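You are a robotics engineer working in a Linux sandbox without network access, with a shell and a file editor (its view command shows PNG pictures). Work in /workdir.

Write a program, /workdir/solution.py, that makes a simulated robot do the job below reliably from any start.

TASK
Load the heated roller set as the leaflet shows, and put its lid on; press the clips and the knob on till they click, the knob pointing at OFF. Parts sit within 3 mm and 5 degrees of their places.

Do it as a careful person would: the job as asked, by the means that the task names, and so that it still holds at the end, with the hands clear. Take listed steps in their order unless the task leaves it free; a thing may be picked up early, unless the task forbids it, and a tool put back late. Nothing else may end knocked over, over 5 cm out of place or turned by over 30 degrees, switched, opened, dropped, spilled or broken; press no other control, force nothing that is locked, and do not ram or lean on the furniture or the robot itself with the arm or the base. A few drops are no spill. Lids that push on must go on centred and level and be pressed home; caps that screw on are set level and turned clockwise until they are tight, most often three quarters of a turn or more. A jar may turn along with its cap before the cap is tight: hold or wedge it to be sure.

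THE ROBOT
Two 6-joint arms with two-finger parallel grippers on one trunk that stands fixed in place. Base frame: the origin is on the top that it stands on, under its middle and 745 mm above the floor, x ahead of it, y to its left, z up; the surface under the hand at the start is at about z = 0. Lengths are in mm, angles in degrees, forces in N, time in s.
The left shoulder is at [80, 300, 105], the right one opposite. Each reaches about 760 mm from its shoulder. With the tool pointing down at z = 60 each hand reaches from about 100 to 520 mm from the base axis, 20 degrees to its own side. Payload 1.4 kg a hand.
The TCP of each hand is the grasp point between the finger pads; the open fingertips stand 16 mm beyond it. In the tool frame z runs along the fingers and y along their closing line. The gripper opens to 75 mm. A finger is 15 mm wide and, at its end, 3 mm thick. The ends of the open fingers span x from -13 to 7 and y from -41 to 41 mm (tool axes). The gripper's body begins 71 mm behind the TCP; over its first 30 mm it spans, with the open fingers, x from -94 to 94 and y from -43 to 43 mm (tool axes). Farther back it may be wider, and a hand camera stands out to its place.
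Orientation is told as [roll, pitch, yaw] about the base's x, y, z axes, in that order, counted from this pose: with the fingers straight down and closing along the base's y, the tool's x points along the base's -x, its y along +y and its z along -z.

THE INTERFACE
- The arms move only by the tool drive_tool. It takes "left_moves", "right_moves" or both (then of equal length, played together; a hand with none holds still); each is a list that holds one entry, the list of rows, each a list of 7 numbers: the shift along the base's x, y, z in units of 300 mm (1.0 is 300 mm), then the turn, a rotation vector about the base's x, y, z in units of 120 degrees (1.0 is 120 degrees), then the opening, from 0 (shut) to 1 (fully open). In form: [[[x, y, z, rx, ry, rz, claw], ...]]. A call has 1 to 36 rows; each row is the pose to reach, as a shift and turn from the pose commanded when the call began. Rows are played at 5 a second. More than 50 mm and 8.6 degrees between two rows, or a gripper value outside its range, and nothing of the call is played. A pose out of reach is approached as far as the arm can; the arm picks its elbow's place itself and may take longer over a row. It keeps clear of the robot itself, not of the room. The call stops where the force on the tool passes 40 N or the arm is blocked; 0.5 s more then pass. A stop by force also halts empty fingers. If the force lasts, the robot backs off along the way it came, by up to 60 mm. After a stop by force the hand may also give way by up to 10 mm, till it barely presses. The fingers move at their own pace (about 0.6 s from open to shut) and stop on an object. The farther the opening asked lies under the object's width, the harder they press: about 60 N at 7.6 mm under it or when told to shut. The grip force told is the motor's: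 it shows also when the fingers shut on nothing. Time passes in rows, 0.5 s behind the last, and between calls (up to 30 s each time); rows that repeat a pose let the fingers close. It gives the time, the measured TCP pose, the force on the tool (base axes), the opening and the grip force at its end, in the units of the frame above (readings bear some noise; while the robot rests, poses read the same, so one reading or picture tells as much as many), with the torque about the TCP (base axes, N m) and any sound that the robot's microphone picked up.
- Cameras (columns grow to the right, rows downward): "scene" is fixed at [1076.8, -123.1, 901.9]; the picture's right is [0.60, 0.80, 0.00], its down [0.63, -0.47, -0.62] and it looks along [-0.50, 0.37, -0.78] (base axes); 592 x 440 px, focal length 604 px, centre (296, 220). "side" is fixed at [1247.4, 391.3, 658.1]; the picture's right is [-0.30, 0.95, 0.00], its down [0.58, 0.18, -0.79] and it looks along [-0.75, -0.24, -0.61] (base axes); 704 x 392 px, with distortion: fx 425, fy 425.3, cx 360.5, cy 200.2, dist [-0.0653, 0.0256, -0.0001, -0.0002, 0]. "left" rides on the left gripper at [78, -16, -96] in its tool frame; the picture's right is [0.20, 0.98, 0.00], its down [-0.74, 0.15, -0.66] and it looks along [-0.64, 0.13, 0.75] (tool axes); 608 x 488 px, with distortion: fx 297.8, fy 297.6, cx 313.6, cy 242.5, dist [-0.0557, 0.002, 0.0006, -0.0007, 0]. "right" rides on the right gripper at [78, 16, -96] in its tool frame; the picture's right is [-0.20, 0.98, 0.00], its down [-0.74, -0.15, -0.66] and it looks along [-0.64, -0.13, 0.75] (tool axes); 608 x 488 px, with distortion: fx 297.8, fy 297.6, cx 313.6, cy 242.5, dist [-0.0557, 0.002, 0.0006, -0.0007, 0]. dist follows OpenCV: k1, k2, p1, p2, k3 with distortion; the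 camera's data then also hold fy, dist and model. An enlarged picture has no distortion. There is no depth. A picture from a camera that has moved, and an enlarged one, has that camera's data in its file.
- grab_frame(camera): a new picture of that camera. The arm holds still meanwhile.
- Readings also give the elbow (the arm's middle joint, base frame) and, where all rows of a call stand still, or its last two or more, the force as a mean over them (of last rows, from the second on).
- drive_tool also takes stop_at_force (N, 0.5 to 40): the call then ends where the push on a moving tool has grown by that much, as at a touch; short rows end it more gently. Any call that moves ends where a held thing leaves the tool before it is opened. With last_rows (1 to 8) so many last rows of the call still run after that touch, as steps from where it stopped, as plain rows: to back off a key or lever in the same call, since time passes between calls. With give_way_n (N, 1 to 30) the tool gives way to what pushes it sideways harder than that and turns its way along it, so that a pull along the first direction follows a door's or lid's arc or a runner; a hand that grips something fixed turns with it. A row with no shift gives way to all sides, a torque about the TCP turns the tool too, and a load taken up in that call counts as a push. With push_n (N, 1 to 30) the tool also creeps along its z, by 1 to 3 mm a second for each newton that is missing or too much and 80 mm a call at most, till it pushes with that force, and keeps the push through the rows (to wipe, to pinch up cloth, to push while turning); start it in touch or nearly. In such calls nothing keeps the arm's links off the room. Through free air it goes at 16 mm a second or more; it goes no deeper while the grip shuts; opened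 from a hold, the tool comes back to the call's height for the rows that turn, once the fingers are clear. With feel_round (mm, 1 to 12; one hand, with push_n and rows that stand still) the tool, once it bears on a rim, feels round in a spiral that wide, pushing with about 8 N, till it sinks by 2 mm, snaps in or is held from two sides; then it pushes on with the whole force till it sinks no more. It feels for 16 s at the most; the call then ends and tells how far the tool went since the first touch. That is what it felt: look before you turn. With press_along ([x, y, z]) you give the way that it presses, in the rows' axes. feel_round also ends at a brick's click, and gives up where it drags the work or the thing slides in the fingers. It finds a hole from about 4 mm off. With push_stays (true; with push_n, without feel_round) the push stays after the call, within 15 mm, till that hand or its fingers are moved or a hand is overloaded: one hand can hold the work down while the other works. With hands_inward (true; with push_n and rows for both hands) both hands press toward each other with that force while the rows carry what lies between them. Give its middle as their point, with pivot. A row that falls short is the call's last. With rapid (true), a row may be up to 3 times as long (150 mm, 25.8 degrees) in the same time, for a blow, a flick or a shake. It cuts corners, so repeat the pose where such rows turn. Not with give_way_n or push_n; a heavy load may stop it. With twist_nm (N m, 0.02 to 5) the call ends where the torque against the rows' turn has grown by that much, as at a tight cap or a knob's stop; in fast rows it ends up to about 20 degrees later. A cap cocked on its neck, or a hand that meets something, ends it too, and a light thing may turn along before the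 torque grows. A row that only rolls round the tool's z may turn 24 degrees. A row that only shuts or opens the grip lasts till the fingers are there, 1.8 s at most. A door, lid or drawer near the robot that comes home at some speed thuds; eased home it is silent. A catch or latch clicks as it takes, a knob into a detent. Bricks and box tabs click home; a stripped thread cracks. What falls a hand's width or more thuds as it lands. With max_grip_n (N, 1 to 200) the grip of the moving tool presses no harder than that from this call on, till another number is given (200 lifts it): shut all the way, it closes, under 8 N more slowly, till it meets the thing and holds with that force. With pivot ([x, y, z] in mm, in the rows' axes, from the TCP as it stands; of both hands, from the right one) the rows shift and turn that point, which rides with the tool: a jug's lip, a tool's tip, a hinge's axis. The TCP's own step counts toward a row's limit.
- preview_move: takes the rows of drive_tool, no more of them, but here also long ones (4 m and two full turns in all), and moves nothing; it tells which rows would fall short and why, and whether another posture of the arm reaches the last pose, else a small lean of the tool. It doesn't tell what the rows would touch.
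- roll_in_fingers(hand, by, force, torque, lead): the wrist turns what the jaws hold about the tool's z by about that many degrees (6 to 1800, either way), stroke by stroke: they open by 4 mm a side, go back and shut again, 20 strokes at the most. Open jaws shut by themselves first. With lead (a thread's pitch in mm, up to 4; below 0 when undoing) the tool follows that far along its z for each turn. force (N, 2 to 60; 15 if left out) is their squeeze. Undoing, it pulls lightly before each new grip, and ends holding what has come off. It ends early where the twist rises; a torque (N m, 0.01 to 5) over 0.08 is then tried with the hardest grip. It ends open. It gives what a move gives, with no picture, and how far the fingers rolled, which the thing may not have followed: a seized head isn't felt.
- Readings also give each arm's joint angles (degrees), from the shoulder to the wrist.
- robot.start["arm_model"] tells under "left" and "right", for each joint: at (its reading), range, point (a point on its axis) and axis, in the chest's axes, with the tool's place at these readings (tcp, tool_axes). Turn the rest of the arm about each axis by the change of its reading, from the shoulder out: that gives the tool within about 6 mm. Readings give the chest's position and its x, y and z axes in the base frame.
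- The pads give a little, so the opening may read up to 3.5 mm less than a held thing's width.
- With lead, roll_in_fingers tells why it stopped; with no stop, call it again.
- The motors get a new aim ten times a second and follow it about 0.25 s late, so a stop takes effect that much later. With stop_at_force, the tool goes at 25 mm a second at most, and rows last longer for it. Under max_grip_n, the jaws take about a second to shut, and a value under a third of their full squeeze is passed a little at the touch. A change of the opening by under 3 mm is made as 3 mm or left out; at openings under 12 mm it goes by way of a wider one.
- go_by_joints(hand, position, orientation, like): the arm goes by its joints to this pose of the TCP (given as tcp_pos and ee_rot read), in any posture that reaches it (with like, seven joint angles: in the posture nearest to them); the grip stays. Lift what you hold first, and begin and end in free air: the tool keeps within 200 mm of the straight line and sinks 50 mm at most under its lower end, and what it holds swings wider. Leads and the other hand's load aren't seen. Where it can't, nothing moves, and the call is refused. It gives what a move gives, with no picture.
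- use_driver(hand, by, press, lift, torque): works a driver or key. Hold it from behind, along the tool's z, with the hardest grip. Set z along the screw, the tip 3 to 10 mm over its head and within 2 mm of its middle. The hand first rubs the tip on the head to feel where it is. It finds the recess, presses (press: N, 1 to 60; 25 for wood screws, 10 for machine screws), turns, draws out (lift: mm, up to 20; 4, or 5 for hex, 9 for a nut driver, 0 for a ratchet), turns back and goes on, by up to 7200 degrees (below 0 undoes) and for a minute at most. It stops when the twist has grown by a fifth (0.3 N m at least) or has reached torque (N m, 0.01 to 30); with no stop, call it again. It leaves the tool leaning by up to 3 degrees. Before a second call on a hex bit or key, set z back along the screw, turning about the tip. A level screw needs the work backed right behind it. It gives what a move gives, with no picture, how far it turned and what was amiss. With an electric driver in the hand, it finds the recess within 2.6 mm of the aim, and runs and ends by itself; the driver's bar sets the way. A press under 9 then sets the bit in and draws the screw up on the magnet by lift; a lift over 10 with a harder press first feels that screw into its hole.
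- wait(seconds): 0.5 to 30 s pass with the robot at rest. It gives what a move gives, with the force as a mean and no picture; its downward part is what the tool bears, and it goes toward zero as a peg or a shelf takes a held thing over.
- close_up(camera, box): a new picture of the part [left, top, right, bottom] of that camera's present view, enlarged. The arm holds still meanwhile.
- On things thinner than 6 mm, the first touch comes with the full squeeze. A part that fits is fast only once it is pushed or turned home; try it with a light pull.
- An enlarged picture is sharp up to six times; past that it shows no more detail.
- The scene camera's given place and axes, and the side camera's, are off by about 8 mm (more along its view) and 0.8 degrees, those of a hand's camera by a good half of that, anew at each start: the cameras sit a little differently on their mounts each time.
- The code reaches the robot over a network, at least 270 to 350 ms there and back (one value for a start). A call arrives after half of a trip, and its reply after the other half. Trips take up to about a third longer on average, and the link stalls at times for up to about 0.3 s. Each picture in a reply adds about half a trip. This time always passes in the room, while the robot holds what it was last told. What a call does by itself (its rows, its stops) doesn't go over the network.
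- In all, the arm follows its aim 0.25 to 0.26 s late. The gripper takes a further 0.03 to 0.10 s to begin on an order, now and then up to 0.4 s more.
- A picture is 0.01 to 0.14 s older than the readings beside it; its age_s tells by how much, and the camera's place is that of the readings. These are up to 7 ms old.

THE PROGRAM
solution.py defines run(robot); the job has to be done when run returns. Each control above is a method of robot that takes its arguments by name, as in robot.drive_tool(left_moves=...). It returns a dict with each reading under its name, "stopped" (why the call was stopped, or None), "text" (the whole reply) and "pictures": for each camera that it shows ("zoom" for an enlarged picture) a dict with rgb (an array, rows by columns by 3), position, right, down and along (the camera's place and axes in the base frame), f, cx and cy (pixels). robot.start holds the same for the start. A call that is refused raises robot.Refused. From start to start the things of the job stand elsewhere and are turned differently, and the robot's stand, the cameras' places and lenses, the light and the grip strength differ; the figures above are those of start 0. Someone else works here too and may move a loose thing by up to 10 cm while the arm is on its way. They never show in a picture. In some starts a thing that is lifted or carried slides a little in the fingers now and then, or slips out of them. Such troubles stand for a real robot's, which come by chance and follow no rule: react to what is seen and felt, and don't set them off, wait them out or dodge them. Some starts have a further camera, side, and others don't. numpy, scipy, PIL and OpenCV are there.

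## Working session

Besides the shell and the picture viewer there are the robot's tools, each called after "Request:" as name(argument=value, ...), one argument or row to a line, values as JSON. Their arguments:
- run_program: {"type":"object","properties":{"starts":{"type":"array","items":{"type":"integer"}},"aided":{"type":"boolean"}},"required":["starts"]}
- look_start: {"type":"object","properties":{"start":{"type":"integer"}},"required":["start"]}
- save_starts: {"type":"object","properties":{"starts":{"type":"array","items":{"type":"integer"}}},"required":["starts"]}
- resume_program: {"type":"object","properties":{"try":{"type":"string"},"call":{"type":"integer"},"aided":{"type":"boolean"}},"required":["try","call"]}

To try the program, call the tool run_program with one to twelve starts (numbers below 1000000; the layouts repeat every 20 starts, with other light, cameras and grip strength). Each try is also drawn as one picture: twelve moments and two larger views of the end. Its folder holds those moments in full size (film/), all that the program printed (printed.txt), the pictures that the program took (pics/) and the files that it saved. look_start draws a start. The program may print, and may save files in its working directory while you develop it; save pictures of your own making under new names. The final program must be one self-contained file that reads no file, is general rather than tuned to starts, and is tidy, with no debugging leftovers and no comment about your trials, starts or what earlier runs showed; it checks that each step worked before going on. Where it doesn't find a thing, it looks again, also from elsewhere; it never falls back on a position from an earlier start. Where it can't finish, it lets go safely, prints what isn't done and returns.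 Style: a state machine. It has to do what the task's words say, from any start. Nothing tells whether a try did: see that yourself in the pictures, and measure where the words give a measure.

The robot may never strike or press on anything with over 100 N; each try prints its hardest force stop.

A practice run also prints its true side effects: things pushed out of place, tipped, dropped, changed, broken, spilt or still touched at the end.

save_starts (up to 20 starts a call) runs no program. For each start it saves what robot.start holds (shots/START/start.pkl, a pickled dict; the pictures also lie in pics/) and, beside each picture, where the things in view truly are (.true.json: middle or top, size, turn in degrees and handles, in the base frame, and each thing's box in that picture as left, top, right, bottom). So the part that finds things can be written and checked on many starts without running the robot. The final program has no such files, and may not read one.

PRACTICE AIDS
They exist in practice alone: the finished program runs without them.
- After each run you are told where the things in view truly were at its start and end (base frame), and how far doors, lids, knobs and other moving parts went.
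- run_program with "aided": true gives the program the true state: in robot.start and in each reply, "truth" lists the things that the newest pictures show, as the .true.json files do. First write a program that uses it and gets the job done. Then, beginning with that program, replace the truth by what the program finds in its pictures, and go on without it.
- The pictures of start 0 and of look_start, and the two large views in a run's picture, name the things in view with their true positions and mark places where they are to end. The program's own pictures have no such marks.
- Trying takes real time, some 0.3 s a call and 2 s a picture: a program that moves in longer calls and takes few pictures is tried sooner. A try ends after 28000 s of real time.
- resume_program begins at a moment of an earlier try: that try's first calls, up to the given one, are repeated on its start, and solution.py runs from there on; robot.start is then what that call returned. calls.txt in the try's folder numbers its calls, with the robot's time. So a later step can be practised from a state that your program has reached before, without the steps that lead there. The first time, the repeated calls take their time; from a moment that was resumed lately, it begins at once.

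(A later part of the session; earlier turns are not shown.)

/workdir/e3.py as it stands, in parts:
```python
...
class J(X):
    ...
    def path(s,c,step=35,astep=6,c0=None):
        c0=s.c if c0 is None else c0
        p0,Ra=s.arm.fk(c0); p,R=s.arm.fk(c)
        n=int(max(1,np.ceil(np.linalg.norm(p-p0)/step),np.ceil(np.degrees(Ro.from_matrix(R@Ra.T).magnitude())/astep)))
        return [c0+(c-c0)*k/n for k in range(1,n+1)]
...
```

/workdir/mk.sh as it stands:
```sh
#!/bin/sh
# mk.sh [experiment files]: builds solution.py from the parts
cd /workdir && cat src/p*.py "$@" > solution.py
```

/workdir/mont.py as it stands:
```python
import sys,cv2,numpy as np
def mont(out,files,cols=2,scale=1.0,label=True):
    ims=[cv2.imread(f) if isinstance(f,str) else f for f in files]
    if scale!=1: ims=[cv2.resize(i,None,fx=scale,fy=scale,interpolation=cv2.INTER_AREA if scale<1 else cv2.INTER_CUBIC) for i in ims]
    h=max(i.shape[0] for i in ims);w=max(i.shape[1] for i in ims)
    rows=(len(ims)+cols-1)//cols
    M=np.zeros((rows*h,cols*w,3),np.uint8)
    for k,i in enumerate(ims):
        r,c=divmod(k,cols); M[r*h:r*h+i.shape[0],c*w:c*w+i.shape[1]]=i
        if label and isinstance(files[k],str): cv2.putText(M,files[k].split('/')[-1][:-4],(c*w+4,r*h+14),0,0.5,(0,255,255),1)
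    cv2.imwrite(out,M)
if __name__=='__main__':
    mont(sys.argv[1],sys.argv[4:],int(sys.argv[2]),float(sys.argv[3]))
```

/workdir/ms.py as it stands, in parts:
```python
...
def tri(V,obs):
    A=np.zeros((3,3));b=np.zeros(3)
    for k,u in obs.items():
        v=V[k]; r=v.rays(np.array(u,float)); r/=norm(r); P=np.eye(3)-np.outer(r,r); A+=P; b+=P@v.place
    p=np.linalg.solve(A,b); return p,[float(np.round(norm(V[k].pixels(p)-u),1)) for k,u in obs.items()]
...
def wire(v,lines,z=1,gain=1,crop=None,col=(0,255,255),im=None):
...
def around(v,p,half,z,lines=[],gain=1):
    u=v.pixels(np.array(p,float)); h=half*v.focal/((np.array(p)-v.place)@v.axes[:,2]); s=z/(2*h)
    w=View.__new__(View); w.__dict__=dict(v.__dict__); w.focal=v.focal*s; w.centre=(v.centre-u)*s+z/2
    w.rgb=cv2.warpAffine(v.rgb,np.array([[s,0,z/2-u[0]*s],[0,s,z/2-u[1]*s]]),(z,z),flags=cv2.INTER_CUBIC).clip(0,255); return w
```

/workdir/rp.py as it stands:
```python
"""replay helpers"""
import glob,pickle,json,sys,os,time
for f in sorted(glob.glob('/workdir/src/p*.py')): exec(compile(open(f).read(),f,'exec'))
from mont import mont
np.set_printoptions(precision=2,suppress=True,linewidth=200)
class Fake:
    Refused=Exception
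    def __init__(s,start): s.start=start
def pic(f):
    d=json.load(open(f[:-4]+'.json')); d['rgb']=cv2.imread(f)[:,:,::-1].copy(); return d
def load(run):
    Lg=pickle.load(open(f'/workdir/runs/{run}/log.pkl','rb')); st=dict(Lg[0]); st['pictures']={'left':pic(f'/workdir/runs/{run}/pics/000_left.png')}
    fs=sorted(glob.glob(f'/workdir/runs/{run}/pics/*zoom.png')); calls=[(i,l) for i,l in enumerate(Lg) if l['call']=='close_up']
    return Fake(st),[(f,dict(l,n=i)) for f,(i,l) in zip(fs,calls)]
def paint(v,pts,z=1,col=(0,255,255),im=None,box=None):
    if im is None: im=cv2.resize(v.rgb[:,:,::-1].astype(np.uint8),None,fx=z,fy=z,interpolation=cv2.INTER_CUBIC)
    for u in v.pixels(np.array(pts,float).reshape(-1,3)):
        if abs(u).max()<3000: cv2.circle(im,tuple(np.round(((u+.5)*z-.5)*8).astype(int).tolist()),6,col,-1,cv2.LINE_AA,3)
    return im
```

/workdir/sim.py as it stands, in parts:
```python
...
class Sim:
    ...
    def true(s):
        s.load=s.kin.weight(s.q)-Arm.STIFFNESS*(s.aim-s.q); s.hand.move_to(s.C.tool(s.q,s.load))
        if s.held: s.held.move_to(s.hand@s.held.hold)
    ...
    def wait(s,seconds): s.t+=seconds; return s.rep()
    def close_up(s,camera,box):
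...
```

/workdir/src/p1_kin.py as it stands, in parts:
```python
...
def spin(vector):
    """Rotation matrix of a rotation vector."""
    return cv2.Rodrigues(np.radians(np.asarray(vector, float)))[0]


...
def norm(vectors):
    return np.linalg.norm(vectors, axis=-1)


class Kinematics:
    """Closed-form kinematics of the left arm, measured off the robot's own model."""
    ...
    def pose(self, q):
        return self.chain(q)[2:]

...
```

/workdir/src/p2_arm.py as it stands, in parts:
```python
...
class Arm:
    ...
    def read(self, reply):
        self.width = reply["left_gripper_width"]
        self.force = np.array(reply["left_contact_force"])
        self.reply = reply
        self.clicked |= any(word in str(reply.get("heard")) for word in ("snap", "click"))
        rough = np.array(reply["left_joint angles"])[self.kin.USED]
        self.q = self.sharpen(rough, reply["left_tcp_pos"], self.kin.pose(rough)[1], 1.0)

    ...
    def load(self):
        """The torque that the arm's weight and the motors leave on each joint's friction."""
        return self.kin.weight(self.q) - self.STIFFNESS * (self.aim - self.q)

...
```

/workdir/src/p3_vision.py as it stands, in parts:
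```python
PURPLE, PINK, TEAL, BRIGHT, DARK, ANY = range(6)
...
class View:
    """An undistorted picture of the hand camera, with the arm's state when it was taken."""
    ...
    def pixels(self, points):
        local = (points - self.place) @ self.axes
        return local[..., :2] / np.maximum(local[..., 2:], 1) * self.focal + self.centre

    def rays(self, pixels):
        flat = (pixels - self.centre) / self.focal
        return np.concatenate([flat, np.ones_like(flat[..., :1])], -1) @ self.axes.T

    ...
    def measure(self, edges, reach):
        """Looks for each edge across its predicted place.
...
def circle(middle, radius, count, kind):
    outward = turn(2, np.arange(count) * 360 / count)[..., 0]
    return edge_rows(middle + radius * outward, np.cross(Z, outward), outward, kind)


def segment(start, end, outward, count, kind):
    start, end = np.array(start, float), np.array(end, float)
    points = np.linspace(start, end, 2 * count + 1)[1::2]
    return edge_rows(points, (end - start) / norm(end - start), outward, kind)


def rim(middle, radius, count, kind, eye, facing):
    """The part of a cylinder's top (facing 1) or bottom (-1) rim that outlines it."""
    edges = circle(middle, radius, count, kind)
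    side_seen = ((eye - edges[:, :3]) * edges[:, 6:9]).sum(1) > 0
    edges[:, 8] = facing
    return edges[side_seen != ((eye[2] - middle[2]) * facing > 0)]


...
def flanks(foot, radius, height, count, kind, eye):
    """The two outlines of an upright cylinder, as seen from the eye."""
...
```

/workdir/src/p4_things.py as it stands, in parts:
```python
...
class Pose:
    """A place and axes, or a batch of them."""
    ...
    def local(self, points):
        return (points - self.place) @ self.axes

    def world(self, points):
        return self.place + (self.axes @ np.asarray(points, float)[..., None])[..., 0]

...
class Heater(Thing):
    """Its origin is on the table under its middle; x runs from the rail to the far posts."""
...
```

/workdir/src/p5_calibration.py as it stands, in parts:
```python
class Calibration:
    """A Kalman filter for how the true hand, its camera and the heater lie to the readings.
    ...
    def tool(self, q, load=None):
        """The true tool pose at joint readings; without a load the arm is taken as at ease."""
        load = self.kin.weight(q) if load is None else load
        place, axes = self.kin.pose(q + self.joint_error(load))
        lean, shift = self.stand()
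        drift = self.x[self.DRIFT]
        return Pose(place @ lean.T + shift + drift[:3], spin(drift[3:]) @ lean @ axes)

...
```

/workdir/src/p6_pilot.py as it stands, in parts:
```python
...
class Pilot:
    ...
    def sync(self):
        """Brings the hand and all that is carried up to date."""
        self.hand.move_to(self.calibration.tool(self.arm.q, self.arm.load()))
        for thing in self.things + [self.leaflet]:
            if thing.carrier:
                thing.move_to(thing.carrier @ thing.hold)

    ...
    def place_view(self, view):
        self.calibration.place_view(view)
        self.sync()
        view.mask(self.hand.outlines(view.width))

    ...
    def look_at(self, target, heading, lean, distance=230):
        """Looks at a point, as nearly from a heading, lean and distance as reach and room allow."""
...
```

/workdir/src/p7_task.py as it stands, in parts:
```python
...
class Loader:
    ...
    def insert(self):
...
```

View /workdir/v/a.png

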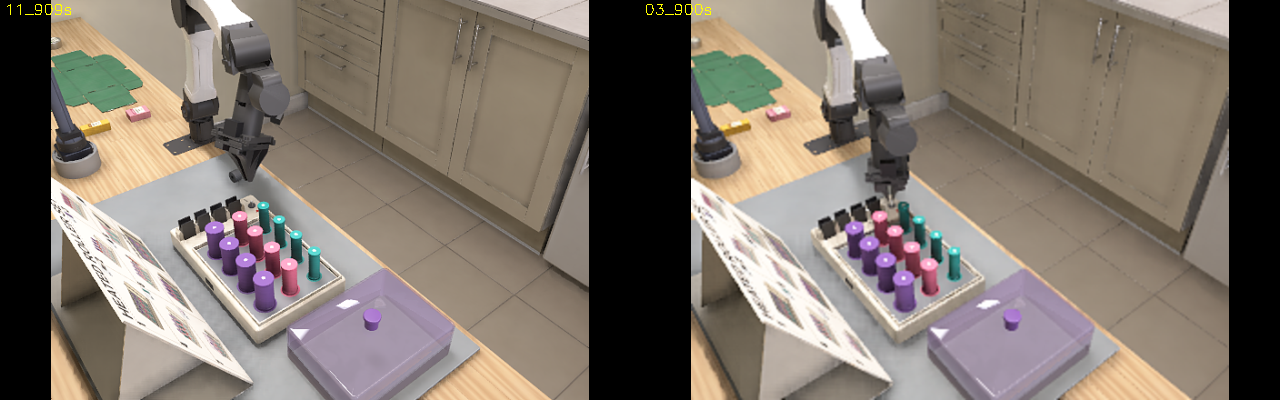

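```bash
cd /workdir && tail -4 runs/022_start19/calls.txt; cat > exp/e9.py <<'E'

RESUME = ('022_start19', 448, 'release')
def zoom(L, view, p, r):
    u = (view.pixels(p) - view.centre) * 297.8 / view.focal + [313, 242]
    L.pilot.robot.close_up(camera='left', box=[int(u[0] - r), int(u[1] - r * .8), int(u[0] + r), int(u[1] + r * .8)])
def script(L, state):
    pilot, R, part = L.pilot, L.pilot.robot, L.part
    L.arm.read(R.wait(seconds=0.5)); L.arm.aim_known = False; L.arm.aim = L.arm.q; L.things.remove(part); L.arm.opening = 75; pilot.sync()
    view = pilot.look_at(np.array([320, 230, 20]), -20, 5, 230)
    dark = cv2.blur((view.rgb.max(2) < 0.6 * np.median(view.rgb[100:250, 200:400].max(2))) * view.free, (15, 15)); dark[:, :120] = 0; dark[:, 500:] = 0; dark[260:] = 0
    u = np.array(np.unravel_index(dark.argmax(), dark.shape)[::-1], float); r = view.rays(u); p = view.place + r * (22 - view.place[2]) / r[2]; print(u, p)
    for h, l in ((-120, 20), (-70, 20), (-20, 20), (40, 20), (90, 20)):
        view = pilot.look_at(p, h, l, 150); zoom(L, view, p, 70)
E
./mk.sh exp/log.py exp/e9.py
```

```text
471 904.2 s drive_tool
472 907.8 s drive_tool
473 908.1 s close_up
474 908.6 s close_up
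```

Request:
resume_program(
  try="022_start19",
  call=472,
)

```text
start 19: the program ran to its end; ended at 943 s after 20 calls; force stops 0; side effects: none; picture: runs/023_start19/film.png
truly, at the start (base frame, mm): roller heater middle [550.0, 142.0, 53.0], turned 180.0 degrees; large roller middle [345.0, 282.0, 40.0], turned -180.0 degrees; large roller middle [279.0, 216.0, 40.0], turned 180.0 degrees; large roller middle [213.0, 150.0, 40.0], turned 180.0 degrees; roller lid middle [825.0, 182.0, 57.0], turned -90.0 degrees; large roller middle [345.0, 84.0, 40.0], turned 180.0 degrees; medium roller middle [279.0, 282.0, 40.0], turned -180.0 degrees; medium roller middle [213.0, 216.0, 40.0], turned 180.0 degrees; medium roller middle [345.0, 150.0, 40.0], turned 180.0 degrees; medium roller middle [279.0, 84.0, 40.0], turned 180.0 degrees; small roller middle [213.0, 282.0, 40.0], turned -180.0 degrees; small roller middle [345.0, 216.0, 40.0], turned 180.0 degrees; small roller middle [279.0, 150.0, 40.0], turned 180.0 degrees; small roller middle [213.0, 84.0, 40.0], turned 180.0 degrees; roller clip middle [670.0, 287.0, 27.0], turned -175.0 degrees; roller clip middle [610.0, 287.0, 27.0], turned 172.0 degrees
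truly, at the end (base frame, mm): roller heater middle [550.0, 142.0, 53.0], turned 180.0 degrees; large roller middle [562.0, 89.0, 82.0], turned -168.0 degrees; large roller middle [614.0, 90.0, 82.0], turned 152.0 degrees; large roller middle [666.0, 90.0, 82.0], turned 164.0 degrees; roller lid middle [825.0, 182.0, 57.0], turned -90.0 degrees; large roller middle [510.0, 90.0, 82.0], turned -177.0 degrees; medium roller middle [666.0, 142.0, 82.0], turned 151.0 degrees; medium roller middle [615.0, 142.0, 82.0], turned 157.0 degrees; medium roller middle [562.0, 142.0, 82.0], turned -170.0 degrees; medium roller middle [510.0, 142.0, 82.0], turned -152.0 degrees; small roller middle [510.0, 194.0, 82.0], turned 140.0 degrees; small roller middle [562.0, 194.0, 82.0], turned -173.0 degrees; small roller middle [614.0, 194.0, 82.0], turned -159.0 degrees; small roller middle [666.0, 194.0, 82.0], turned -142.0 degrees; roller clip middle [432.0, 172.0, 69.0], turned 179.0 degrees; roller clip middle [432.0, 138.0, 69.0], turned 179.0 degrees
  look #453  seen 46.0 0.74 0.9 at [303.8 222.  135.1] lean 5 heading -20
[371.  58.] [268.6 258.4  22. ]
  look #455   0.0 0.0 0.0 at [263.4 250.7  71.7] lean 20 heading -118
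  look #458   12.0 0.0 0.0 at [270.9 247.   71.6] lean 20 heading -68
  look #461  seen 30.0 0.7 0.3 at [278.9 250.8  71.6] lean 21 heading -20
  look #464  seen 23.0 0.52 5.8 at [276.2 262.1  68.7] lean 20 heading 40
  look #467   0.0 0.0 0.0 at [270.8 267.1  67.6] lean 20 heading 91
```

```bash
cd /workdir && python3 mont.py v/a.png 3 0.7 $(ls runs/023_start19/pics/*zoom.png | tail -11 | sed -n '1p;3p;5p;7p;9p;11p')
```

```text
(no output)
```

View /workdir/v/a.png

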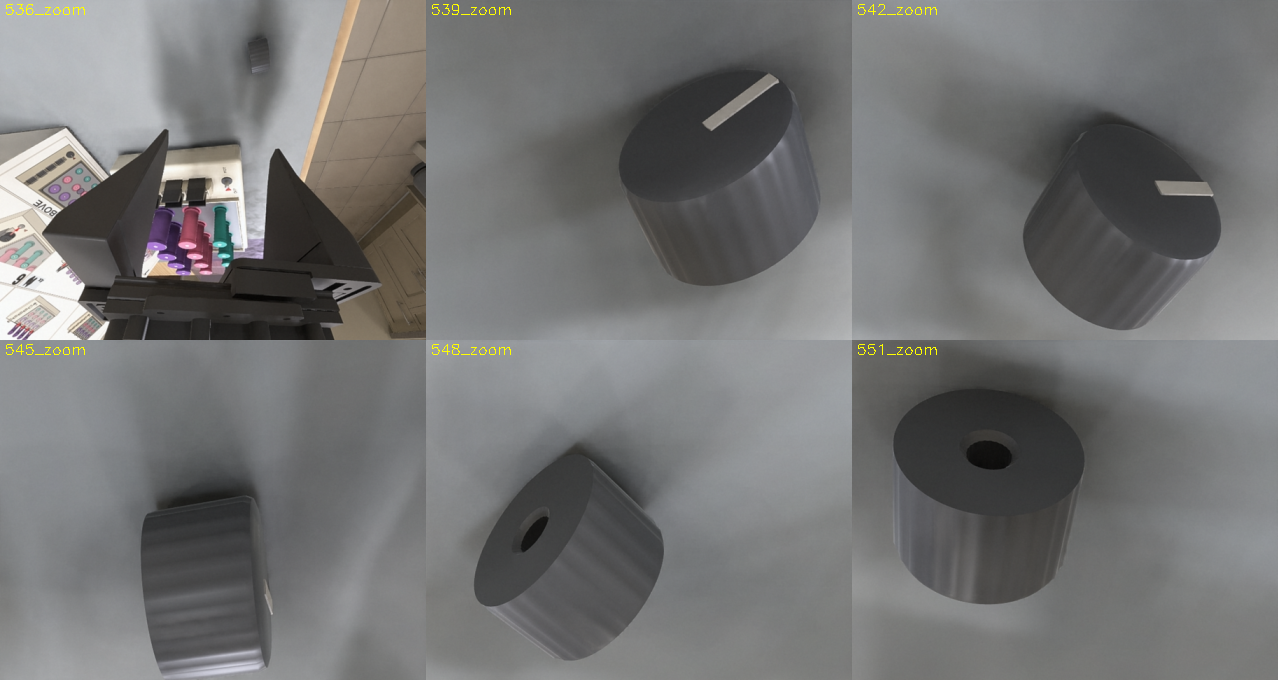

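```bash
cd /workdir && cat > /tmp/t.py <<'E'
import sys; sys.path.insert(0,'/workdir')
from rv import *
from scipy.optimize import least_squares
run='023_start19'
Lg=pickle.load(open(f'/workdir/runs/{run}/log.pkl','rb')); st=pickle.load(open('/workdir/shots/19/start.pkl','rb'))
fs=sorted(glob.glob(f'/workdir/runs/{run}/pics/*zoom.png'))[-10:]; calls=[l for l in Lg if l['call']=='close_up'][1:]; kin=Kinematics(st)
V={}
for k in range(5):
    l=calls[2*k]; p=pic(fs[2*k+1]); v=View(p,l['q'],l['load'],l['width']); H=Heater(); C=Calibration(kin,st,H); C.x=l['x'].copy(); C.place_view(v); V[k]=v
m=lambda x,y,c,r:((x-426*c)/.7,(y-340*r)/.7)
top,e=tri(V,{0:m(706,135,1,0),1:m(1147,190,2,0)}); bot,e2=tri(V,{3:m(531,530,1,1),4:m(989,450,2,1)}); print(top,e,bot,e2,norm(top-bot))
ptr,_=tri(V,{0:m(775,77,1,0),1:m(1213,189,2,0)})
z=(top-bot)/norm(top-bot); x=ptr-top; x-=z*(x@z); x/=norm(x); A0=np.c_[x,np.cross(z,x),z]
def model(p,k):
    P=Pose(bot+p[:3]+V[k].axes[:,:2]@p[12+2*k:14+2*k],spin(p[3:6])@A0); R,Hh,c,c2,p0,pw=p[6:12]; eye=P.local(V[k].place)
    E=[rim(0*Z,R,40,DARK,eye,-1),flanks(Z,R,Hh-c2-2,6,DARK,eye)]
    a=rim(Hh*Z,R-c,40,DARK,eye,1); b=rim((Hh-c2)*Z,R,40,DARK,eye,1)
    E.append(a if abs(eye[2]-Hh)/norm(eye[:2])<c2/c else b)
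    if eye[2]>Hh+20:
        t=(Hh+.2)*Z; E+=[segment(t+[p0,-1,0],t+[p0,1,0],-X,2,BRIGHT)]+[segment(t+[2,pw*s,0],t+[12,pw*s,0],s*Y,8,BRIGHT) for s in (-1,1)]
        e=circle(Hh*Z,R-c,40,ANY); E.append(e[((eye-e[:,:3])*e[:,6:9]).sum(1)>15])
    return P,E
p=np.r_[np.zeros(6),13.2,18,.8,.8,1,1,np.zeros(10)]
def W(P,e): e=e.copy(); e[:,:9]=(e[:,:9].reshape(-1,3,3)@P.axes.T).reshape(-1,9); e[:,:3]+=P.place; return e
for reach in (12,8,5,4,3):
    obs=[]
    for k in range(5):
        P,E=model(p,k); e=W(P,np.vstack(E)); n,f,s=V[k].measure(e,reach); obs.append((n,f,s,e))
    def res(q):
        out=[]
        for k in range(5):
            P,E=model(q,k); e=W(P,np.vstack(E)); n,f,s,e0=obs[k]
            u=V[k].pixels(e[:,:3]); j=norm(u[None]-V[k].pixels(e0[:,:3])[:,None]).argmin(1)
            out.append((((u[j]-f)*n).sum(1))[s])
        return np.r_[np.concatenate(out),q[12:]/.3,(q[8:10]-.8)/.5]
    r=least_squares(res,p,loss='soft_l1',diff_step=None,x_scale=1); p=r.x; print(p[6:12],p[12:],np.median(abs(r.fun)),len(r.fun))
ims=[]
for k in range(5):
    P,E=model(p,k); w=around(V[k],P.world([0,0,9]),20,400); im=wire(w,[],1,1.3); paint(w,W(P,np.vstack(E))[:,:3],1,(0,255,255),im); ims.append(im)
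mont('/workdir/v/a.png',ims,3); print(P.world([0,0,9]))
E
python3 /tmp/t.py
```

```text
[280.19 263.55  21.78] [2.3, 2.5] [282.38 249.02  23.06] [3.7, 4.4] 14.749861983757226
[13.26 16.95  0.12  2.37 -1.11  3.01] [-0.57  0.78 -0.9  -0.06  0.17 -0.57  0.09  0.57  0.08 -0.36] 1.003149716874642 232
[ 13.26  16.93   0.25   0.79 -98.52   1.8 ] [-0.5   0.71 -0.74 -0.05  0.22 -0.62  0.03  0.56 -0.07 -0.45] 0.6017286666127182 296
[  13.36   16.91    0.35    0.78 -115.64    1.43] [-0.47  0.61 -0.62 -0.14  0.37 -0.51  0.05  0.77 -0.14 -0.26] 0.5085911981614851 307
[ 13.38  16.83   0.37   0.82 121.1    1.44] [-0.32  0.47 -0.45 -0.16  0.44 -0.37 -0.1   0.93 -0.31 -0.29] 0.43026387564486235 303
[ 13.42  16.74   0.41   0.8  244.81   1.45] [-0.05  0.26 -0.19 -0.16  0.49 -0.04 -0.25  0.94 -0.58 -0.42] 0.3633671173561413 292
[281.4  257.33  22.9 ]
```

View /workdir/v/a.png

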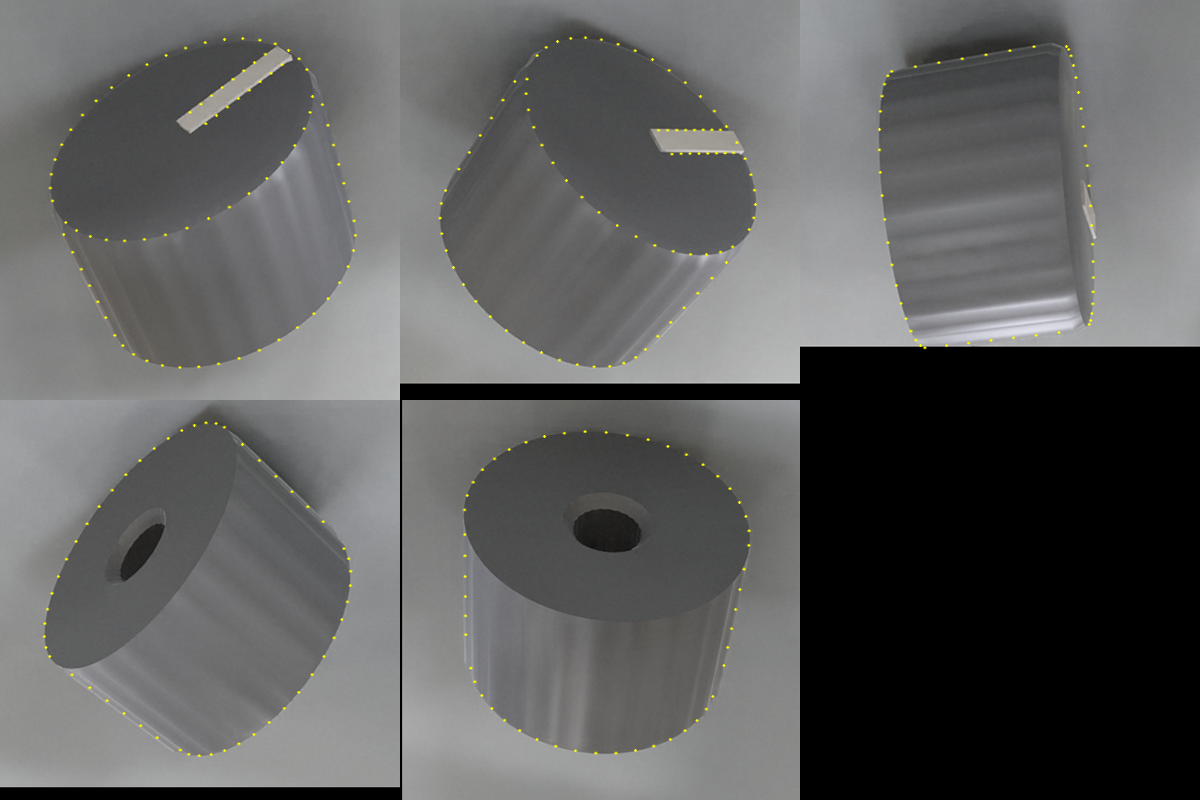

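```bash
cd /workdir && for d in runs/01[5-9]* runs/02*; do echo $d $(stat -c '%y' $d/solution.py | cut -c12-19) $(stat -c '%y' $d/film.png | cut -c12-19); done; ls -la --time-style=full-iso runs/016_start19/pics | sed -n '4p;14p;100p;200p' | cut -c30-
```

```text
runs/015_start14 08:31:30 00:00:00
runs/015_start19 08:31:31 00:00:00
runs/016_start14 08:46:25 00:00:00
runs/016_start19 08:46:24 00:00:00
runs/017_start19 10:29:41 00:00:00
runs/018_start19 11:25:42 00:00:00
runs/019_start19 11:36:25 00:00:00
runs/020_start19 12:22:43 00:00:00
runs/021_start19 12:42:26 00:00:00
runs/022_start19 12:54:36 00:00:00
runs/023_start19 13:06:41 00:00:00
73 1970-01-01 00:00:00.000000000 +0000 000_left.json
97 1970-01-01 00:00:00.000000000 +0000 004_zoom.json
96 1970-01-01 00:00:00.000000000 +0000 198_zoom.json
94 1970-01-01 00:00:00.000000000 +0000 463_zoom.json
```

```bash
cd /workdir && for d in runs/00* runs/01[0-5]*; do echo $d $(stat -c '%y' $d/solution.py | cut -c9-19) $(tail -1 $d/calls.txt); done; nproc; free -g; ps aux --sort=-%cpu | head -5 | cut -c1-200
```

```text
runs/002_start1
runs/003_start0 28 06:16:07 8 4.0 s close_up
runs/004_start1 28 06:18:46 20 9.8 s close_up
runs/004_start15 28 06:18:46 20 8.8 s close_up
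runs/004_start4 28 06:18:44 20 9.6 s close_up
runs/004_start6 28 06:18:45 20 9.2 s close_up
runs/005_start13 28 06:23:41 63 77.1 s drive_tool
runs/006_start15 28 06:29:26 31 36.0 s drive_tool
runs/007_start15 28 06:37:31 4 6.4 s wait
runs/007_start16 28 06:37:28 4 6.6 s wait
runs/007_start17 28 06:37:30 4 6.6 s wait
runs/008_start15 28 06:39:33 130 168.7 s grab_frame
runs/008_start16 28 06:39:32 130 176.6 s grab_frame
runs/008_start17 28 06:39:30 130 172.0 s grab_frame
runs/009_start15 28 06:59:30 47 70.8 s drive_tool
runs/010_start16 28 07:12:41 30 41.6 s drive_tool
runs/011_start16 28 07:20:23 34 55.0 s go_by_joints
runs/012_start16 28 07:28:26 34 61.8 s go_by_joints
runs/013_start16 28 07:36:57 22 37.2 s drive_tool
runs/014_start14 28 07:51:05 126 255.0 s wait
runs/014_start19 28 07:51:06 126 259.5 s wait
runs/015_start14 28 08:31:30 39 80.9 s drive_tool
runs/015_start19 28 08:31:31 43 90.5 s drive_tool
2
               total        used        free      shared  buff/cache   available
Mem:               3           0           3           0           0           3
Swap:              0           0           0
USER       PID %CPU %MEM    VSZ   RSS TTY      STAT START   TIME COMMAND
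root         1  0.2  0.3  65364 13236 ?        S<Ll 06:06   0:53 /process_api --firecracker-init --addr 0.0.0.0:2024 --max-ws-buffer-size 32768 --block-local-connections --log-vsock-port 5002 --contro
root      5018  0.1  0.0      0     0 ?        I    13:16   0:00 [kdamond.0]
root      4713  0.0  0.0      0     0 ?        I    12:53   0:00 [kworker/0:1-virtio_vsock]stat: cannot statx 'runs/002_start1/solution.py': No such file or directory
tail: cannot open 'runs/002_start1/calls.txt' for reading: No such file or directory
```

```bash
cd /workdir && cat > /tmp/t.py <<'E'
import sys; sys.path.insert(0,'/workdir')
from rp import *
for n in sorted(int(d.split('/')[-1]) for d in glob.glob('/workdir/shots/*') if d.split('/')[-1].isdigit()):
    T=[t for f in glob.glob(f'/workdir/shots/{n}/pics/*.true.json') for t in json.load(open(f))['things']]
    st=pickle.load(open(f'/workdir/shots/{n}/start.pkl','rb')); k=Kinematics(st)
    h=[t for t in T if 'heater' in t['name']][0]; l=[t for t in T if 'lid' in t['name']]
    print(n,h['centre'],h['yaw'],l and (l[0]['centre'],l[0]['yaw'],round(norm(np.array(l[0]['centre'][:2])-k.base[:2]))),k.base,k.links,k.tool,list(st['pictures']))
print(k.limits,k.shoulder,k.bend)
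E
python3 /tmp/t.py; ls runs | head -40 | tr '\n' ' '
```

```text
0 [552.0, 121.0, 53.0] -179.0 ([827.0, 166.0, 57.0], -89.0, 779) [ 60. 300.   0.] [263.99 252.28  74.01] [ 44.07  -0.05 166.3 ] ['scene', 'right', 'left', 'side']
1 [553.0, 137.0, 53.0] 180.0 ([829.0, 175.0, 57.0], -90.0, 779) [ 59.9 300.1   0. ] [264.07 252.2   73.98] [ 43.95   0.01 166.28] ['scene', 'right', 'left', 'side']
2 [548.0, 119.0, 53.0] 180.0 ([823.0, 159.0, 57.0], -90.0, 776) [ 60. 300.   0.] [264.02 252.24  74.04] [ 43.93  -0.01 166.27] ['scene', 'right', 'left', 'side']
3 [549.0, 124.0, 53.0] -179.0 ([823.0, 168.0, 57.0], -89.0, 774) [ 60.  300.1   0. ] [263.99 252.28  73.99] [ 44.02  -0.01 166.35] ['scene', 'right', 'left', 'side']
4 [553.0, 117.0, 53.0] -178.0 ([827.0, 167.0, 57.0], -88.0, 778) [ 60.  299.9   0. ] [264.06 252.22  73.95] [ 43.96   0.04 166.35] ['scene', 'right', 'left', 'side']
5 [544.0, 125.0, 53.0] 179.0 ([820.0, 162.0, 57.0], -91.0, 772) [ 60.  299.9   0. ] [264.07 252.22  74.  ] [ 44.02  -0.03 166.34] ['scene', 'right', 'left', 'side']
6 [546.0, 123.0, 53.0] 178.0 ([822.0, 154.0, 57.0], -92.0, 776) [ 59.7 300.1   0. ] [264.02 252.24  73.93] [ 44.03   0.05 166.29] ['scene', 'right', 'left', 'side']
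7 [551.0, 112.0, 53.0] 180.0 ([826.0, 151.0, 57.0], -90.0, 780) [ 59.9 300.    0. ] [264.07 252.2   74.03] [ 44.05   0.01 166.29] ['scene', 'right', 'left', 'side']
8 [547.0, 131.0, 53.0] 179.0 ([823.0, 166.0, 57.0], -91.0, 775) [ 60. 300.   0.] [264.03 252.17  74.  ] [ 43.96  -0.05 166.24] ['scene', 'right', 'left', 'side']
9 [544.0, 128.0, 53.0] 179.0 ([819.0, 163.0, 57.0], -91.0, 771) [ 59.9 299.8   0. ] [264.02 252.26  73.95] [ 44.08  -0.01 166.36] ['scene', 'right', 'left', 'side']
10 [554.0, 125.0, 53.0] -179.0 ([828.0, 169.0, 57.0], -89.0, 779) [ 59.9 300.    0. ] [264.07 252.17  73.91] [ 44.02  -0.01 166.29] ['scene', 'right', 'left', 'side']
11 [552.0, 132.0, 53.0] 178.0 ([828.0, 164.0, 57.0], -92.0, 780) [ 60.  300.2   0. ] [263.99 252.3   74.07] [ 44.1   -0.05 166.3 ] ['scene', 'right', 'left', 'side']
12 [548.0, 119.0, 53.0] -179.0 ([823.0, 162.0, 57.0], -89.0, 775) [ 60. 300.   0.] [263.97 252.27  73.95] [ 43.98   0.03 166.33] ['scene', 'right', 'left', 'side']
13 [550.0, 142.0, 53.0] 180.0 ([825.0, 182.0, 57.0], -90.0, 774) [ 60.  299.9   0. ] [264.06 252.24  74.  ] [ 43.98   0.03 166.34] ['scene', 'right', 'left', 'side']
14 [550.0, 142.0, 53.0] 180.0 ([825.0, 182.0, 57.0], -90.0, 774) [ 60.  300.1   0. ] [263.99 252.24  73.97] [ 43.99   0.04 166.34] ['scene', 'right', 'left', 'side']
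15 [550.0, 142.0, 53.0] 180.0 ([825.0, 182.0, 57.0], -90.0, 774) [ 60.2 300.1   0. ] [264.07 252.19  73.95] [ 43.96   0.06 166.35] ['scene', 'right', 'left', 'side']
16 [550.0, 142.0, 53.0] 180.0 ([825.0, 182.0, 57.0], -90.0, 774) [ 60.  299.9   0. ] [264.01 252.27  73.99] [ 44.09   0.08 166.28] ['scene', 'right', 'left', 'side']
17 [550.0, 142.0, 53.0] 180.0 ([825.0, 182.0, 57.0], -90.0, 774) [ 60.2 299.9   0. ] [264.06 252.21  73.93] [ 43.98  -0.04 166.39] ['scene', 'right', 'left', 'side']
18 [550.0, 142.0, 53.0] 180.0 ([825.0, 182.0, 57.0], -90.0, 774) [ 60.  299.9   0. ] [264.   252.2   74.02] [ 43.98   0.   166.31] ['scene', 'right', 'left', 'side']
19 [550.0, 142.0, 53.0] 180.0 ([825.0, 182.0, 57.0], -90.0, 774) [ 60.  299.9   0. ] [264.02 252.25  73.99] [ 43.92  -0.01 166.35] ['scene', 'right', 'left', 'side']
[[-148.    173.  ]
 [ -88.    118.  ]
 [  16.76  175.  ]
 [ -88.     88.  ]
 [   2.    178.  ]
 [-118.    118.  ]] [ 20.    0.  105.1] -13.756584060146942
```

```bash
cd /workdir && cat > /tmp/t.py <<'E'
import sys; sys.path.insert(0,'/workdir')
from rp import *
for run in ('016_start14','016_start19'):
    Lg=pickle.load(open(f'/workdir/runs/{run}/log.pkl','rb')); st=dict(Lg[0]); st['pictures']={'left':pic(f'/workdir/runs/{run}/pics/000_left.png')}
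    l=[l for l in Lg if 'x' in l][-1]; x=l['x']; sd=np.sqrt(np.diag(l['cov']))
    for n in 'OFFSET FLEX PLAY MOUNT STAND HEATER'.split(): s=getattr(Calibration,n); print(n,x[s],sd[s])
    k=Kinematics(st); C=Calibration(k,st,Heater()); C.x=x.copy(); C.x[C.DRIFT]=0
    q=np.array(st['left_joint angles'])[k.USED]; T=C.tool(q); shift=x[33:35]-[550,142]
    print('home true-read',T.place-np.r_[shift,0]-k.pose(q)[0],'shift',shift)
E
python3 /tmp/t.py; ls runs/014_start14 runs/008_start15 runs/005_start13; ls *.py
```

```text
OFFSET [ 0.    0.39 -0.74 -2.53  1.31 -2.09] [0.1  0.24 0.21 0.19 0.07 0.39]
FLEX [0.02 0.03 0.02 0.23 0.33 0.15] [0.03 0.01 0.01 0.05 0.12 0.05]
PLAY [ 0.19  0.04 -0.01  0.15  0.19  0.16] [0.04 0.06 0.06 0.05 0.05 0.06]
MOUNT [-5.96 -0.53  6.82  0.22  0.2   0.03] [0.45 0.85 0.69 0.07 0.07 0.38]
STAND [ 0.23 -0.47 -0.51] [0.09 0.19 1.47]
HEATER [564.01 146.73   0.61] [0.86 1.09 0.14]
home true-read [-1.63  0.09 -1.18] shift [14.01  4.73]
OFFSET [ 0.    0.5   0.03  0.9  -0.36  3.15] [0.1  0.15 0.15 0.13 0.04 0.38]
FLEX [0.03 0.03 0.02 0.21 0.29 0.15] [0.03 0.   0.01 0.04 0.11 0.05]
PLAY [0.2  0.04 0.   0.15 0.15 0.16] [0.02 0.05 0.06 0.05 0.04 0.05]
MOUNT [-6.71 -1.01  3.23  0.   -0.5  -0.08] [0.28 0.79 0.47 0.04 0.05 0.38]
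STAND [ 0.19 -0.91 -1.83] [0.05 0.11 0.92]
HEATER [544.78 137.55  -0.26] [0.54 0.93 0.12]
home true-read [-0.65  0.65 -0.6 ] shift [-5.22 -4.45]
runs/005_start13:
calls.txt
film
film.png
log.pkl
pics
printed.txt
solution.py

runs/008_start15:
calls.txt
film
film.png
log.pkl
pics
printed.txt
solution.py

runs/014_start14:
calls.txt
film
film.png
log.pkl
pics
printed.txt
rec.pkl
solution.py
an1.py
an2.py
ba.py
ba2.py
dry.py
e1.py
e2.py
e3.py
e4.py
e5.py
e6.py
e7.py
fit2.py
fit3.py
fitarm.py
geo.py
kin.py
mont.py
ms.py
replay.py
rp.py
rv.py
sim.py
solution.py
t1.py
trk.py
vis0.py
xlib.py
```

```bash
cd /workdir && tail -n 45 runs/013_start16/solution.py | cut -c1-220; cat runs/013_start16/printed.txt | cut -c1-200 | tail -30; echo ----; tail -n 30 runs/009_start15/solution.py | cut -c1-220; tail -25 runs/009_start15/printed.txt | cut -c1-200
```

```text
    def path(s,c,step=35,astep=6,c0=None):
        c0=s.c if c0 is None else c0
        p0,Ra=s.arm.fk(c0); p,R=s.arm.fk(c)
        n=int(max(1,np.ceil(np.linalg.norm(p-p0)/step),np.ceil(np.degrees(Ro.from_matrix(R@Ra.T).magnitude())/astep)))
        return [c0+(c-c0)*k/n for k in range(1,n+1)]
    def to(s,p,R,**kw):
        c,e=s.arm.ik(np.array(p,float),R,s.c); assert e<1,(p,e)
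        return s.play(s.path(c),**kw)
UP=np.array([.55,1.35,1.0,1.5,1.15,.9]); DN=np.array([.55,1.9,1.5,1.5,1.15,.9]); KP=np.array([80,80,80,10,10,10.])
class K(J):
    def jac(s,q):
        p,R,P,A=s.arm.fk(q,True); return np.vstack([np.cross(A,p-P).T,A.T])
    def line(s,p,R=None,step=25,F=None,hold=1,relax=True,**kw):
        q=s.q().astype(float); p0,Ra=s.arm.fk(q); R=Ra if R is None else R; p=np.array(p,float); rv=Ro.from_matrix(R@Ra.T).as_rotvec()
        n=int(max(1,np.ceil(np.linalg.norm(p-p0)/step),np.ceil(np.degrees(np.linalg.norm(rv))/5))); cs=[]; o=np.zeros(6)
        for k in range(1,n+1):
            q1,e=s.arm.ik(p0+(p-p0)*k/n,Ro.from_rotvec(rv*k/n).as_matrix()@Ra,q); e>1 and print("short",e)
            d=q1-q; o=np.where(d>.03,UP,np.where(d<-.03,-DN,o)); q=q1
            f=0 if F is None else np.degrees(s.jac(q)[:3].T@F/1000/KP)
            cs.append(q+o+f)
        cs+=[cs[-1]]*hold
        if relax: cs.append(q+f+(UP-DN)/2)
        r=s.play(cs,**kw); print('   line',p,'got',s.p,'F',r['left_contact_force'],'rot',r['left_ee_rot'],'t',r['time']); return r
def tr(x,names=('roller lid','roller heater')):
    x.grab('side')
    print('   ',[(t['name'],t['centre'],t['yaw'],t['tilt']) for t in x.last_truth() if t['name'] in names])
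K.last_truth=lambda s:s.log[-1].get('truth',[])
def lid(x):
    x.grab('scene')
    t=[t for t in x.last_truth() if t['name']=='roller lid'][0]; print('   LID',t['centre'],t['yaw'],t['tilt']); return np.array(t['centre'])
def run(robot):
    x=K(robot); x.begin()
    x.line([600,275,170],tool(-8,50),g=0)
    x.line([700,265,150],tool(-8,65),g=0); c=lid(x)
    for f,roll,g in ((6.5,50,0),(6.5,-14,.5)):
        R=tool(-5,68 if g==0 else 64,roll); y=c[1]+(82 if g==0 else 107+4); z=0 if g==0 else -2
        x0=c[0]-(62 if g==0 else 76)
        x.line([x0-5,y,115],R,g=g); x.line([x0,y,84+z],R,step=6); 
        x.line(x.p+[0,0,-4],R,F=np.array([0,0,-f])); print(x.c-x.q()); x.zoom('side',[750,260,90],260)
        for k in range(2):
            x.line(x.p+[-9,0,0],R,F=np.array([-3,0,-f]),step=2,relax=False,hold=0); print(x.c-x.q()); 
            if x.last['stopped']: return
        x.zoom('side',[750,260,90],260)
        c=lid(x)
        x.line(x.p+[-3,0,25],R)
   line [600. 275. 170.] got [598.  276.3 167.3] F [-0.8, -0.1, -1.3] rot [-0.1, -49.2, -7.6] t 4.2
   line [700. 265. 150.] got [697.6 266.7 147.5] F [-1.3, 0.6, -0.6] rot [0.5, -64.3, -8.4] t 6.5
   LID [825.0, 182.0, 57.0] -90.0 0
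   line [758. 264. 115.] got [757.4 264.  118.7] F [0.9, 0.1, 0.2] rot [62.2, -37.2, -77.5] t 10.3
   line [763. 264.  84.] got [763.1 263.5  89. ] F [-2.2, -0.6, -1.0] rot [62.4, -36.7, -77.8] t 12.8
   line [763.1 263.5  85. ] got [761.7 263.7  83.8] F [-5.7, 0.8, 4.7] rot [61.6, -36.6, -77.3] t 14.6
[ 0.   3.1  1.6  7.5 -0.3  1. ]
   line [752.7 263.7  83.8] got [753.2 263.9  84.2] F [12.8, -1.4, 5.0] rot [62.4, -36.9, -77.7] t 17.0
[0.2 1.3 3.4 8.7 1.  1.3]
   line [744.2 263.9  84.2] got [744.6 263.5  84.3] F [13.0, 0.0, 5.4] rot [62.2, -36.8, -77.4] t 18.9
[0.6 1.2 3.6 8.4 0.8 1.2]
   LID [825.0, 182.0, 57.0] -90.0 0
   line [741.6 263.5 109.3] got [740.9 265.2 103.8] F [0.0, 0.4, -1.6] rot [61.4, -36.5, -77.1] t 21.8
   line [744. 293. 115.] got [743.2 294.6 119.9] F [-4.2, 0.0, -0.9] rot [-25.5, -61.4, 23.9] t 25.7
   line [749. 293.  82.] got [748.5 292.6  87.2] F [-6.7, -0.2, -1.4] rot [-26.7, -61.1, 25.1] t 28.4
   line [748.5 292.6  83.2] got [745.4 292.   78.8] F [4.4, 0.9, 6.8] rot [-25.6, -59.5, 23.9] t 30.0
[ 0.   2.7  2.1  6.   0.5 -0.4]
   line [736.4 292.   78.8] got [715.1 290.9  48.1] F [0.2, 0.2, 2.4] rot [-22.0, -53.9, 20.9] t 32.5
[ 0.1  1.3  1.5  2.9  0.3 -0.6]
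   line [706.1 290.9  48.1] got [689.6 290.7  26.8] F [12.7, 0.6, 7.4] rot [-21.6, -55.3, 20.4] t 34.3
[-0.   1.1  3.3  2.5  1.2 -0.8]
   LID [825.0, 182.0, 57.0] -90.0 0
   line [686.6 290.7  51.8] got [686.7 290.3  48.2] F [3.9, 0.6, -0.4] rot [-25.9, -60.1, 24.2] t 37.2
----
        if relax: cs.append(q+f+(UP-DN)/2)
        r=s.play(cs,**kw); print('   line',p,'got',s.p,'F',r['left_contact_force'],'rot',r['left_ee_rot'],'t',r['time']); return r
def tr(x,names=('roller lid','roller heater')):
    x.grab('side')
    print('   ',[(t['name'],t['centre'],t['yaw'],t['tilt']) for t in x.last_truth() if t['name'] in names])
K.last_truth=lambda s:s.log[-1].get('truth',[])
def run(robot):
    x=K(robot); x.begin()
    x.line([470,190,170],tool(-15,10))  if 0 else None
    x.line([440,190,170],tool(-15,20))
    for g in (1,.66,.33,0):
        x.play([x.c],g=g); x.take(robot.close_up(camera='left',box=[100,100,520,436]),'z')
    x.line([380,280,170],tool(-73,25),g=1); x.zoom('side',x.p+[0,20,60],420)
    x.line([380,280,170],tool(17,25),g=1); x.zoom('side',x.p+[0,0,60],420)
    x.line([700,275,150],tool(-8,63),g=0); x.line([752,270,120]); x.grab()
    x.line([752,270,100],step=7); x.line([752,270,96],step=7,F=np.array([0,0,-5.])); x.zoom('side',[750,270,90],300)
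    p=x.p.copy()
    x.line(p+[-20,0,0],step=4,F=np.array([0,0,-5.])); tr(x)
    x.zoom('side',[750,270,90],300)
    x.line(x.p+[0,0,50])
    x.line([560,200,170],tool(-15,45)); x.line([455,120,130],tool(-24,18),g=0); x.line([458,120,74],step=10)
    for f in (5,10,20,30):
        x.line(x.p,F=np.array([0,0,-f*1.]),hold=3); print(x.c-x.q())
    x.line(x.p); x.line(x.p+[0,0,60])
    x.line([500,142,150],tool(-15,30),g=.5); x.line([509,142,115]); x.grab(); x.line([509,142,88],step=10); x.grab()
    x.play([x.c],g=0); x.show('grip')
    for f in (5,10,15):
        x.line(x.p+[-8,0,0],step=4,F=np.array([-f,0,0.])); tr(x)
        if x.p[0]<492: break
    x.line(x.p,g=.5); x.line(x.p+[0,0,60])
   line [560. 200. 170.] got [560.7 198.7 172. ] F [-2.0, -0.1, -1.0] rot [0.0, -45.6, -15.3] t 37.2
   line [455. 120. 130.] got [456.8 119.2 131.8] F [-2.0, 0.7, -2.9] rot [-0.1, -18.6, -24.1] t 39.7
   line [458. 120.  74.] got [457.  120.2  75.3] F [-1.1, -0.4, -0.7] rot [0.0, -18.4, -24.3] t 42.2
   line [457.  120.2  75.3] got [455.5 120.4  72.9] F [-1.4, 1.0, 0.8] rot [0.1, -17.9, -24.4] t 44.0
[-0.1  1.   0.5  0.9  0.   0. ]
   line [455.5 120.4  72.9] got [453.6 121.   69.8] F [-3.5, 2.5, 6.4] rot [0.1, -17.1, -24.5] t 45.8
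[-0.   2.3  1.8  1.5 -0.   0.1]
   line [453.6 121.   69.8] got [452.1 121.1  67.9] F [-4.8, 3.5, 16.8] rot [0.0, -17.3, -24.5] t 47.6
[-0.   6.   2.8  4.   0.1  0. ]
   line [452.1 121.1  67.9] got [448.8 121.8  60.9] F [0.8, -1.1, 26.1] rot [-0.1, -15.9, -24.6] t 49.4
[-0.1  7.8  5.4  4.8  0.1  0. ]
   line [448.8 121.8  60.9] got [454.  120.5  71. ] F [0.1, 0.8, 1.1] rot [0.1, -17.8, -24.5] t 51.2
   line [454.  120.5 131. ] got [457.6 119.7 135.5] F [3.7, -0.7, 2.5] rot [0.1, -19.0, -24.5] t 53.2
   line [500. 142. 150.] got [498.4 141.6 149.4] F [3.4, -1.9, 1.4] rot [0.0, -29.5, -15.2] t 55.2
   line [509. 142. 115.] got [507.9 143.  111.7] F [1.3, -0.5, 0.7] rot [0.1, -28.7, -15.4] t 56.9
   line [509. 142.  88.] got [507.8 142.6  88.6] F [0.4, 0.3, -0.5] rot [0.1, -28.4, -15.2] t 59.1
grip t 60.8 p [507.3 140.5  88.8] rot [0.3, -28.5, -15.6] F [0.4, -2.7, -0.9] w 13.2 58.7 
   line [499.3 140.5  88.8] got [504.  138.7  88.4] F [6.3, -3.0, -0.8] rot [1.3, -29.4, -16.0] t 62.6
    [('roller heater', [550.0, 142.0, 53.0], 180.0, 0), ('roller lid', [828.0, 229.0, 57.0], -89.0, 0)]
   line [496.  138.7  88.4] got [500.7 136.3  88. ] F [7.0, -0.6, -0.8] rot [2.1, -30.3, -16.2] t 64.6
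    [('roller heater', [548.0, 142.0, 53.0], 180.0, 0), ('roller lid', [828.0, 229.0, 57.0], -89.0, 0)]
   line [492.7 136.3  88. ] got [491.  135.8  87.2] F [12.6, 0.8, -0.4] rot [2.2, -30.0, -16.1] t 66.7
    [('roller heater', [540.0, 142.0, 53.0], 179.0, 0), ('roller lid', [828.0, 229.0, 57.0], -89.0, 0)]
   line [491.  135.8  87.2] got [486.6 134.3  91.7] F [2.6, -1.4, 2.1] rot [2.1, -29.1, -16.4] t 69.0
   line [486.6 134.3 151.7] got [489.1 132.5 158.3] F [-0.9, 0.1, -0.5] rot [1.9, -30.3, -16.4] t 70.8
```

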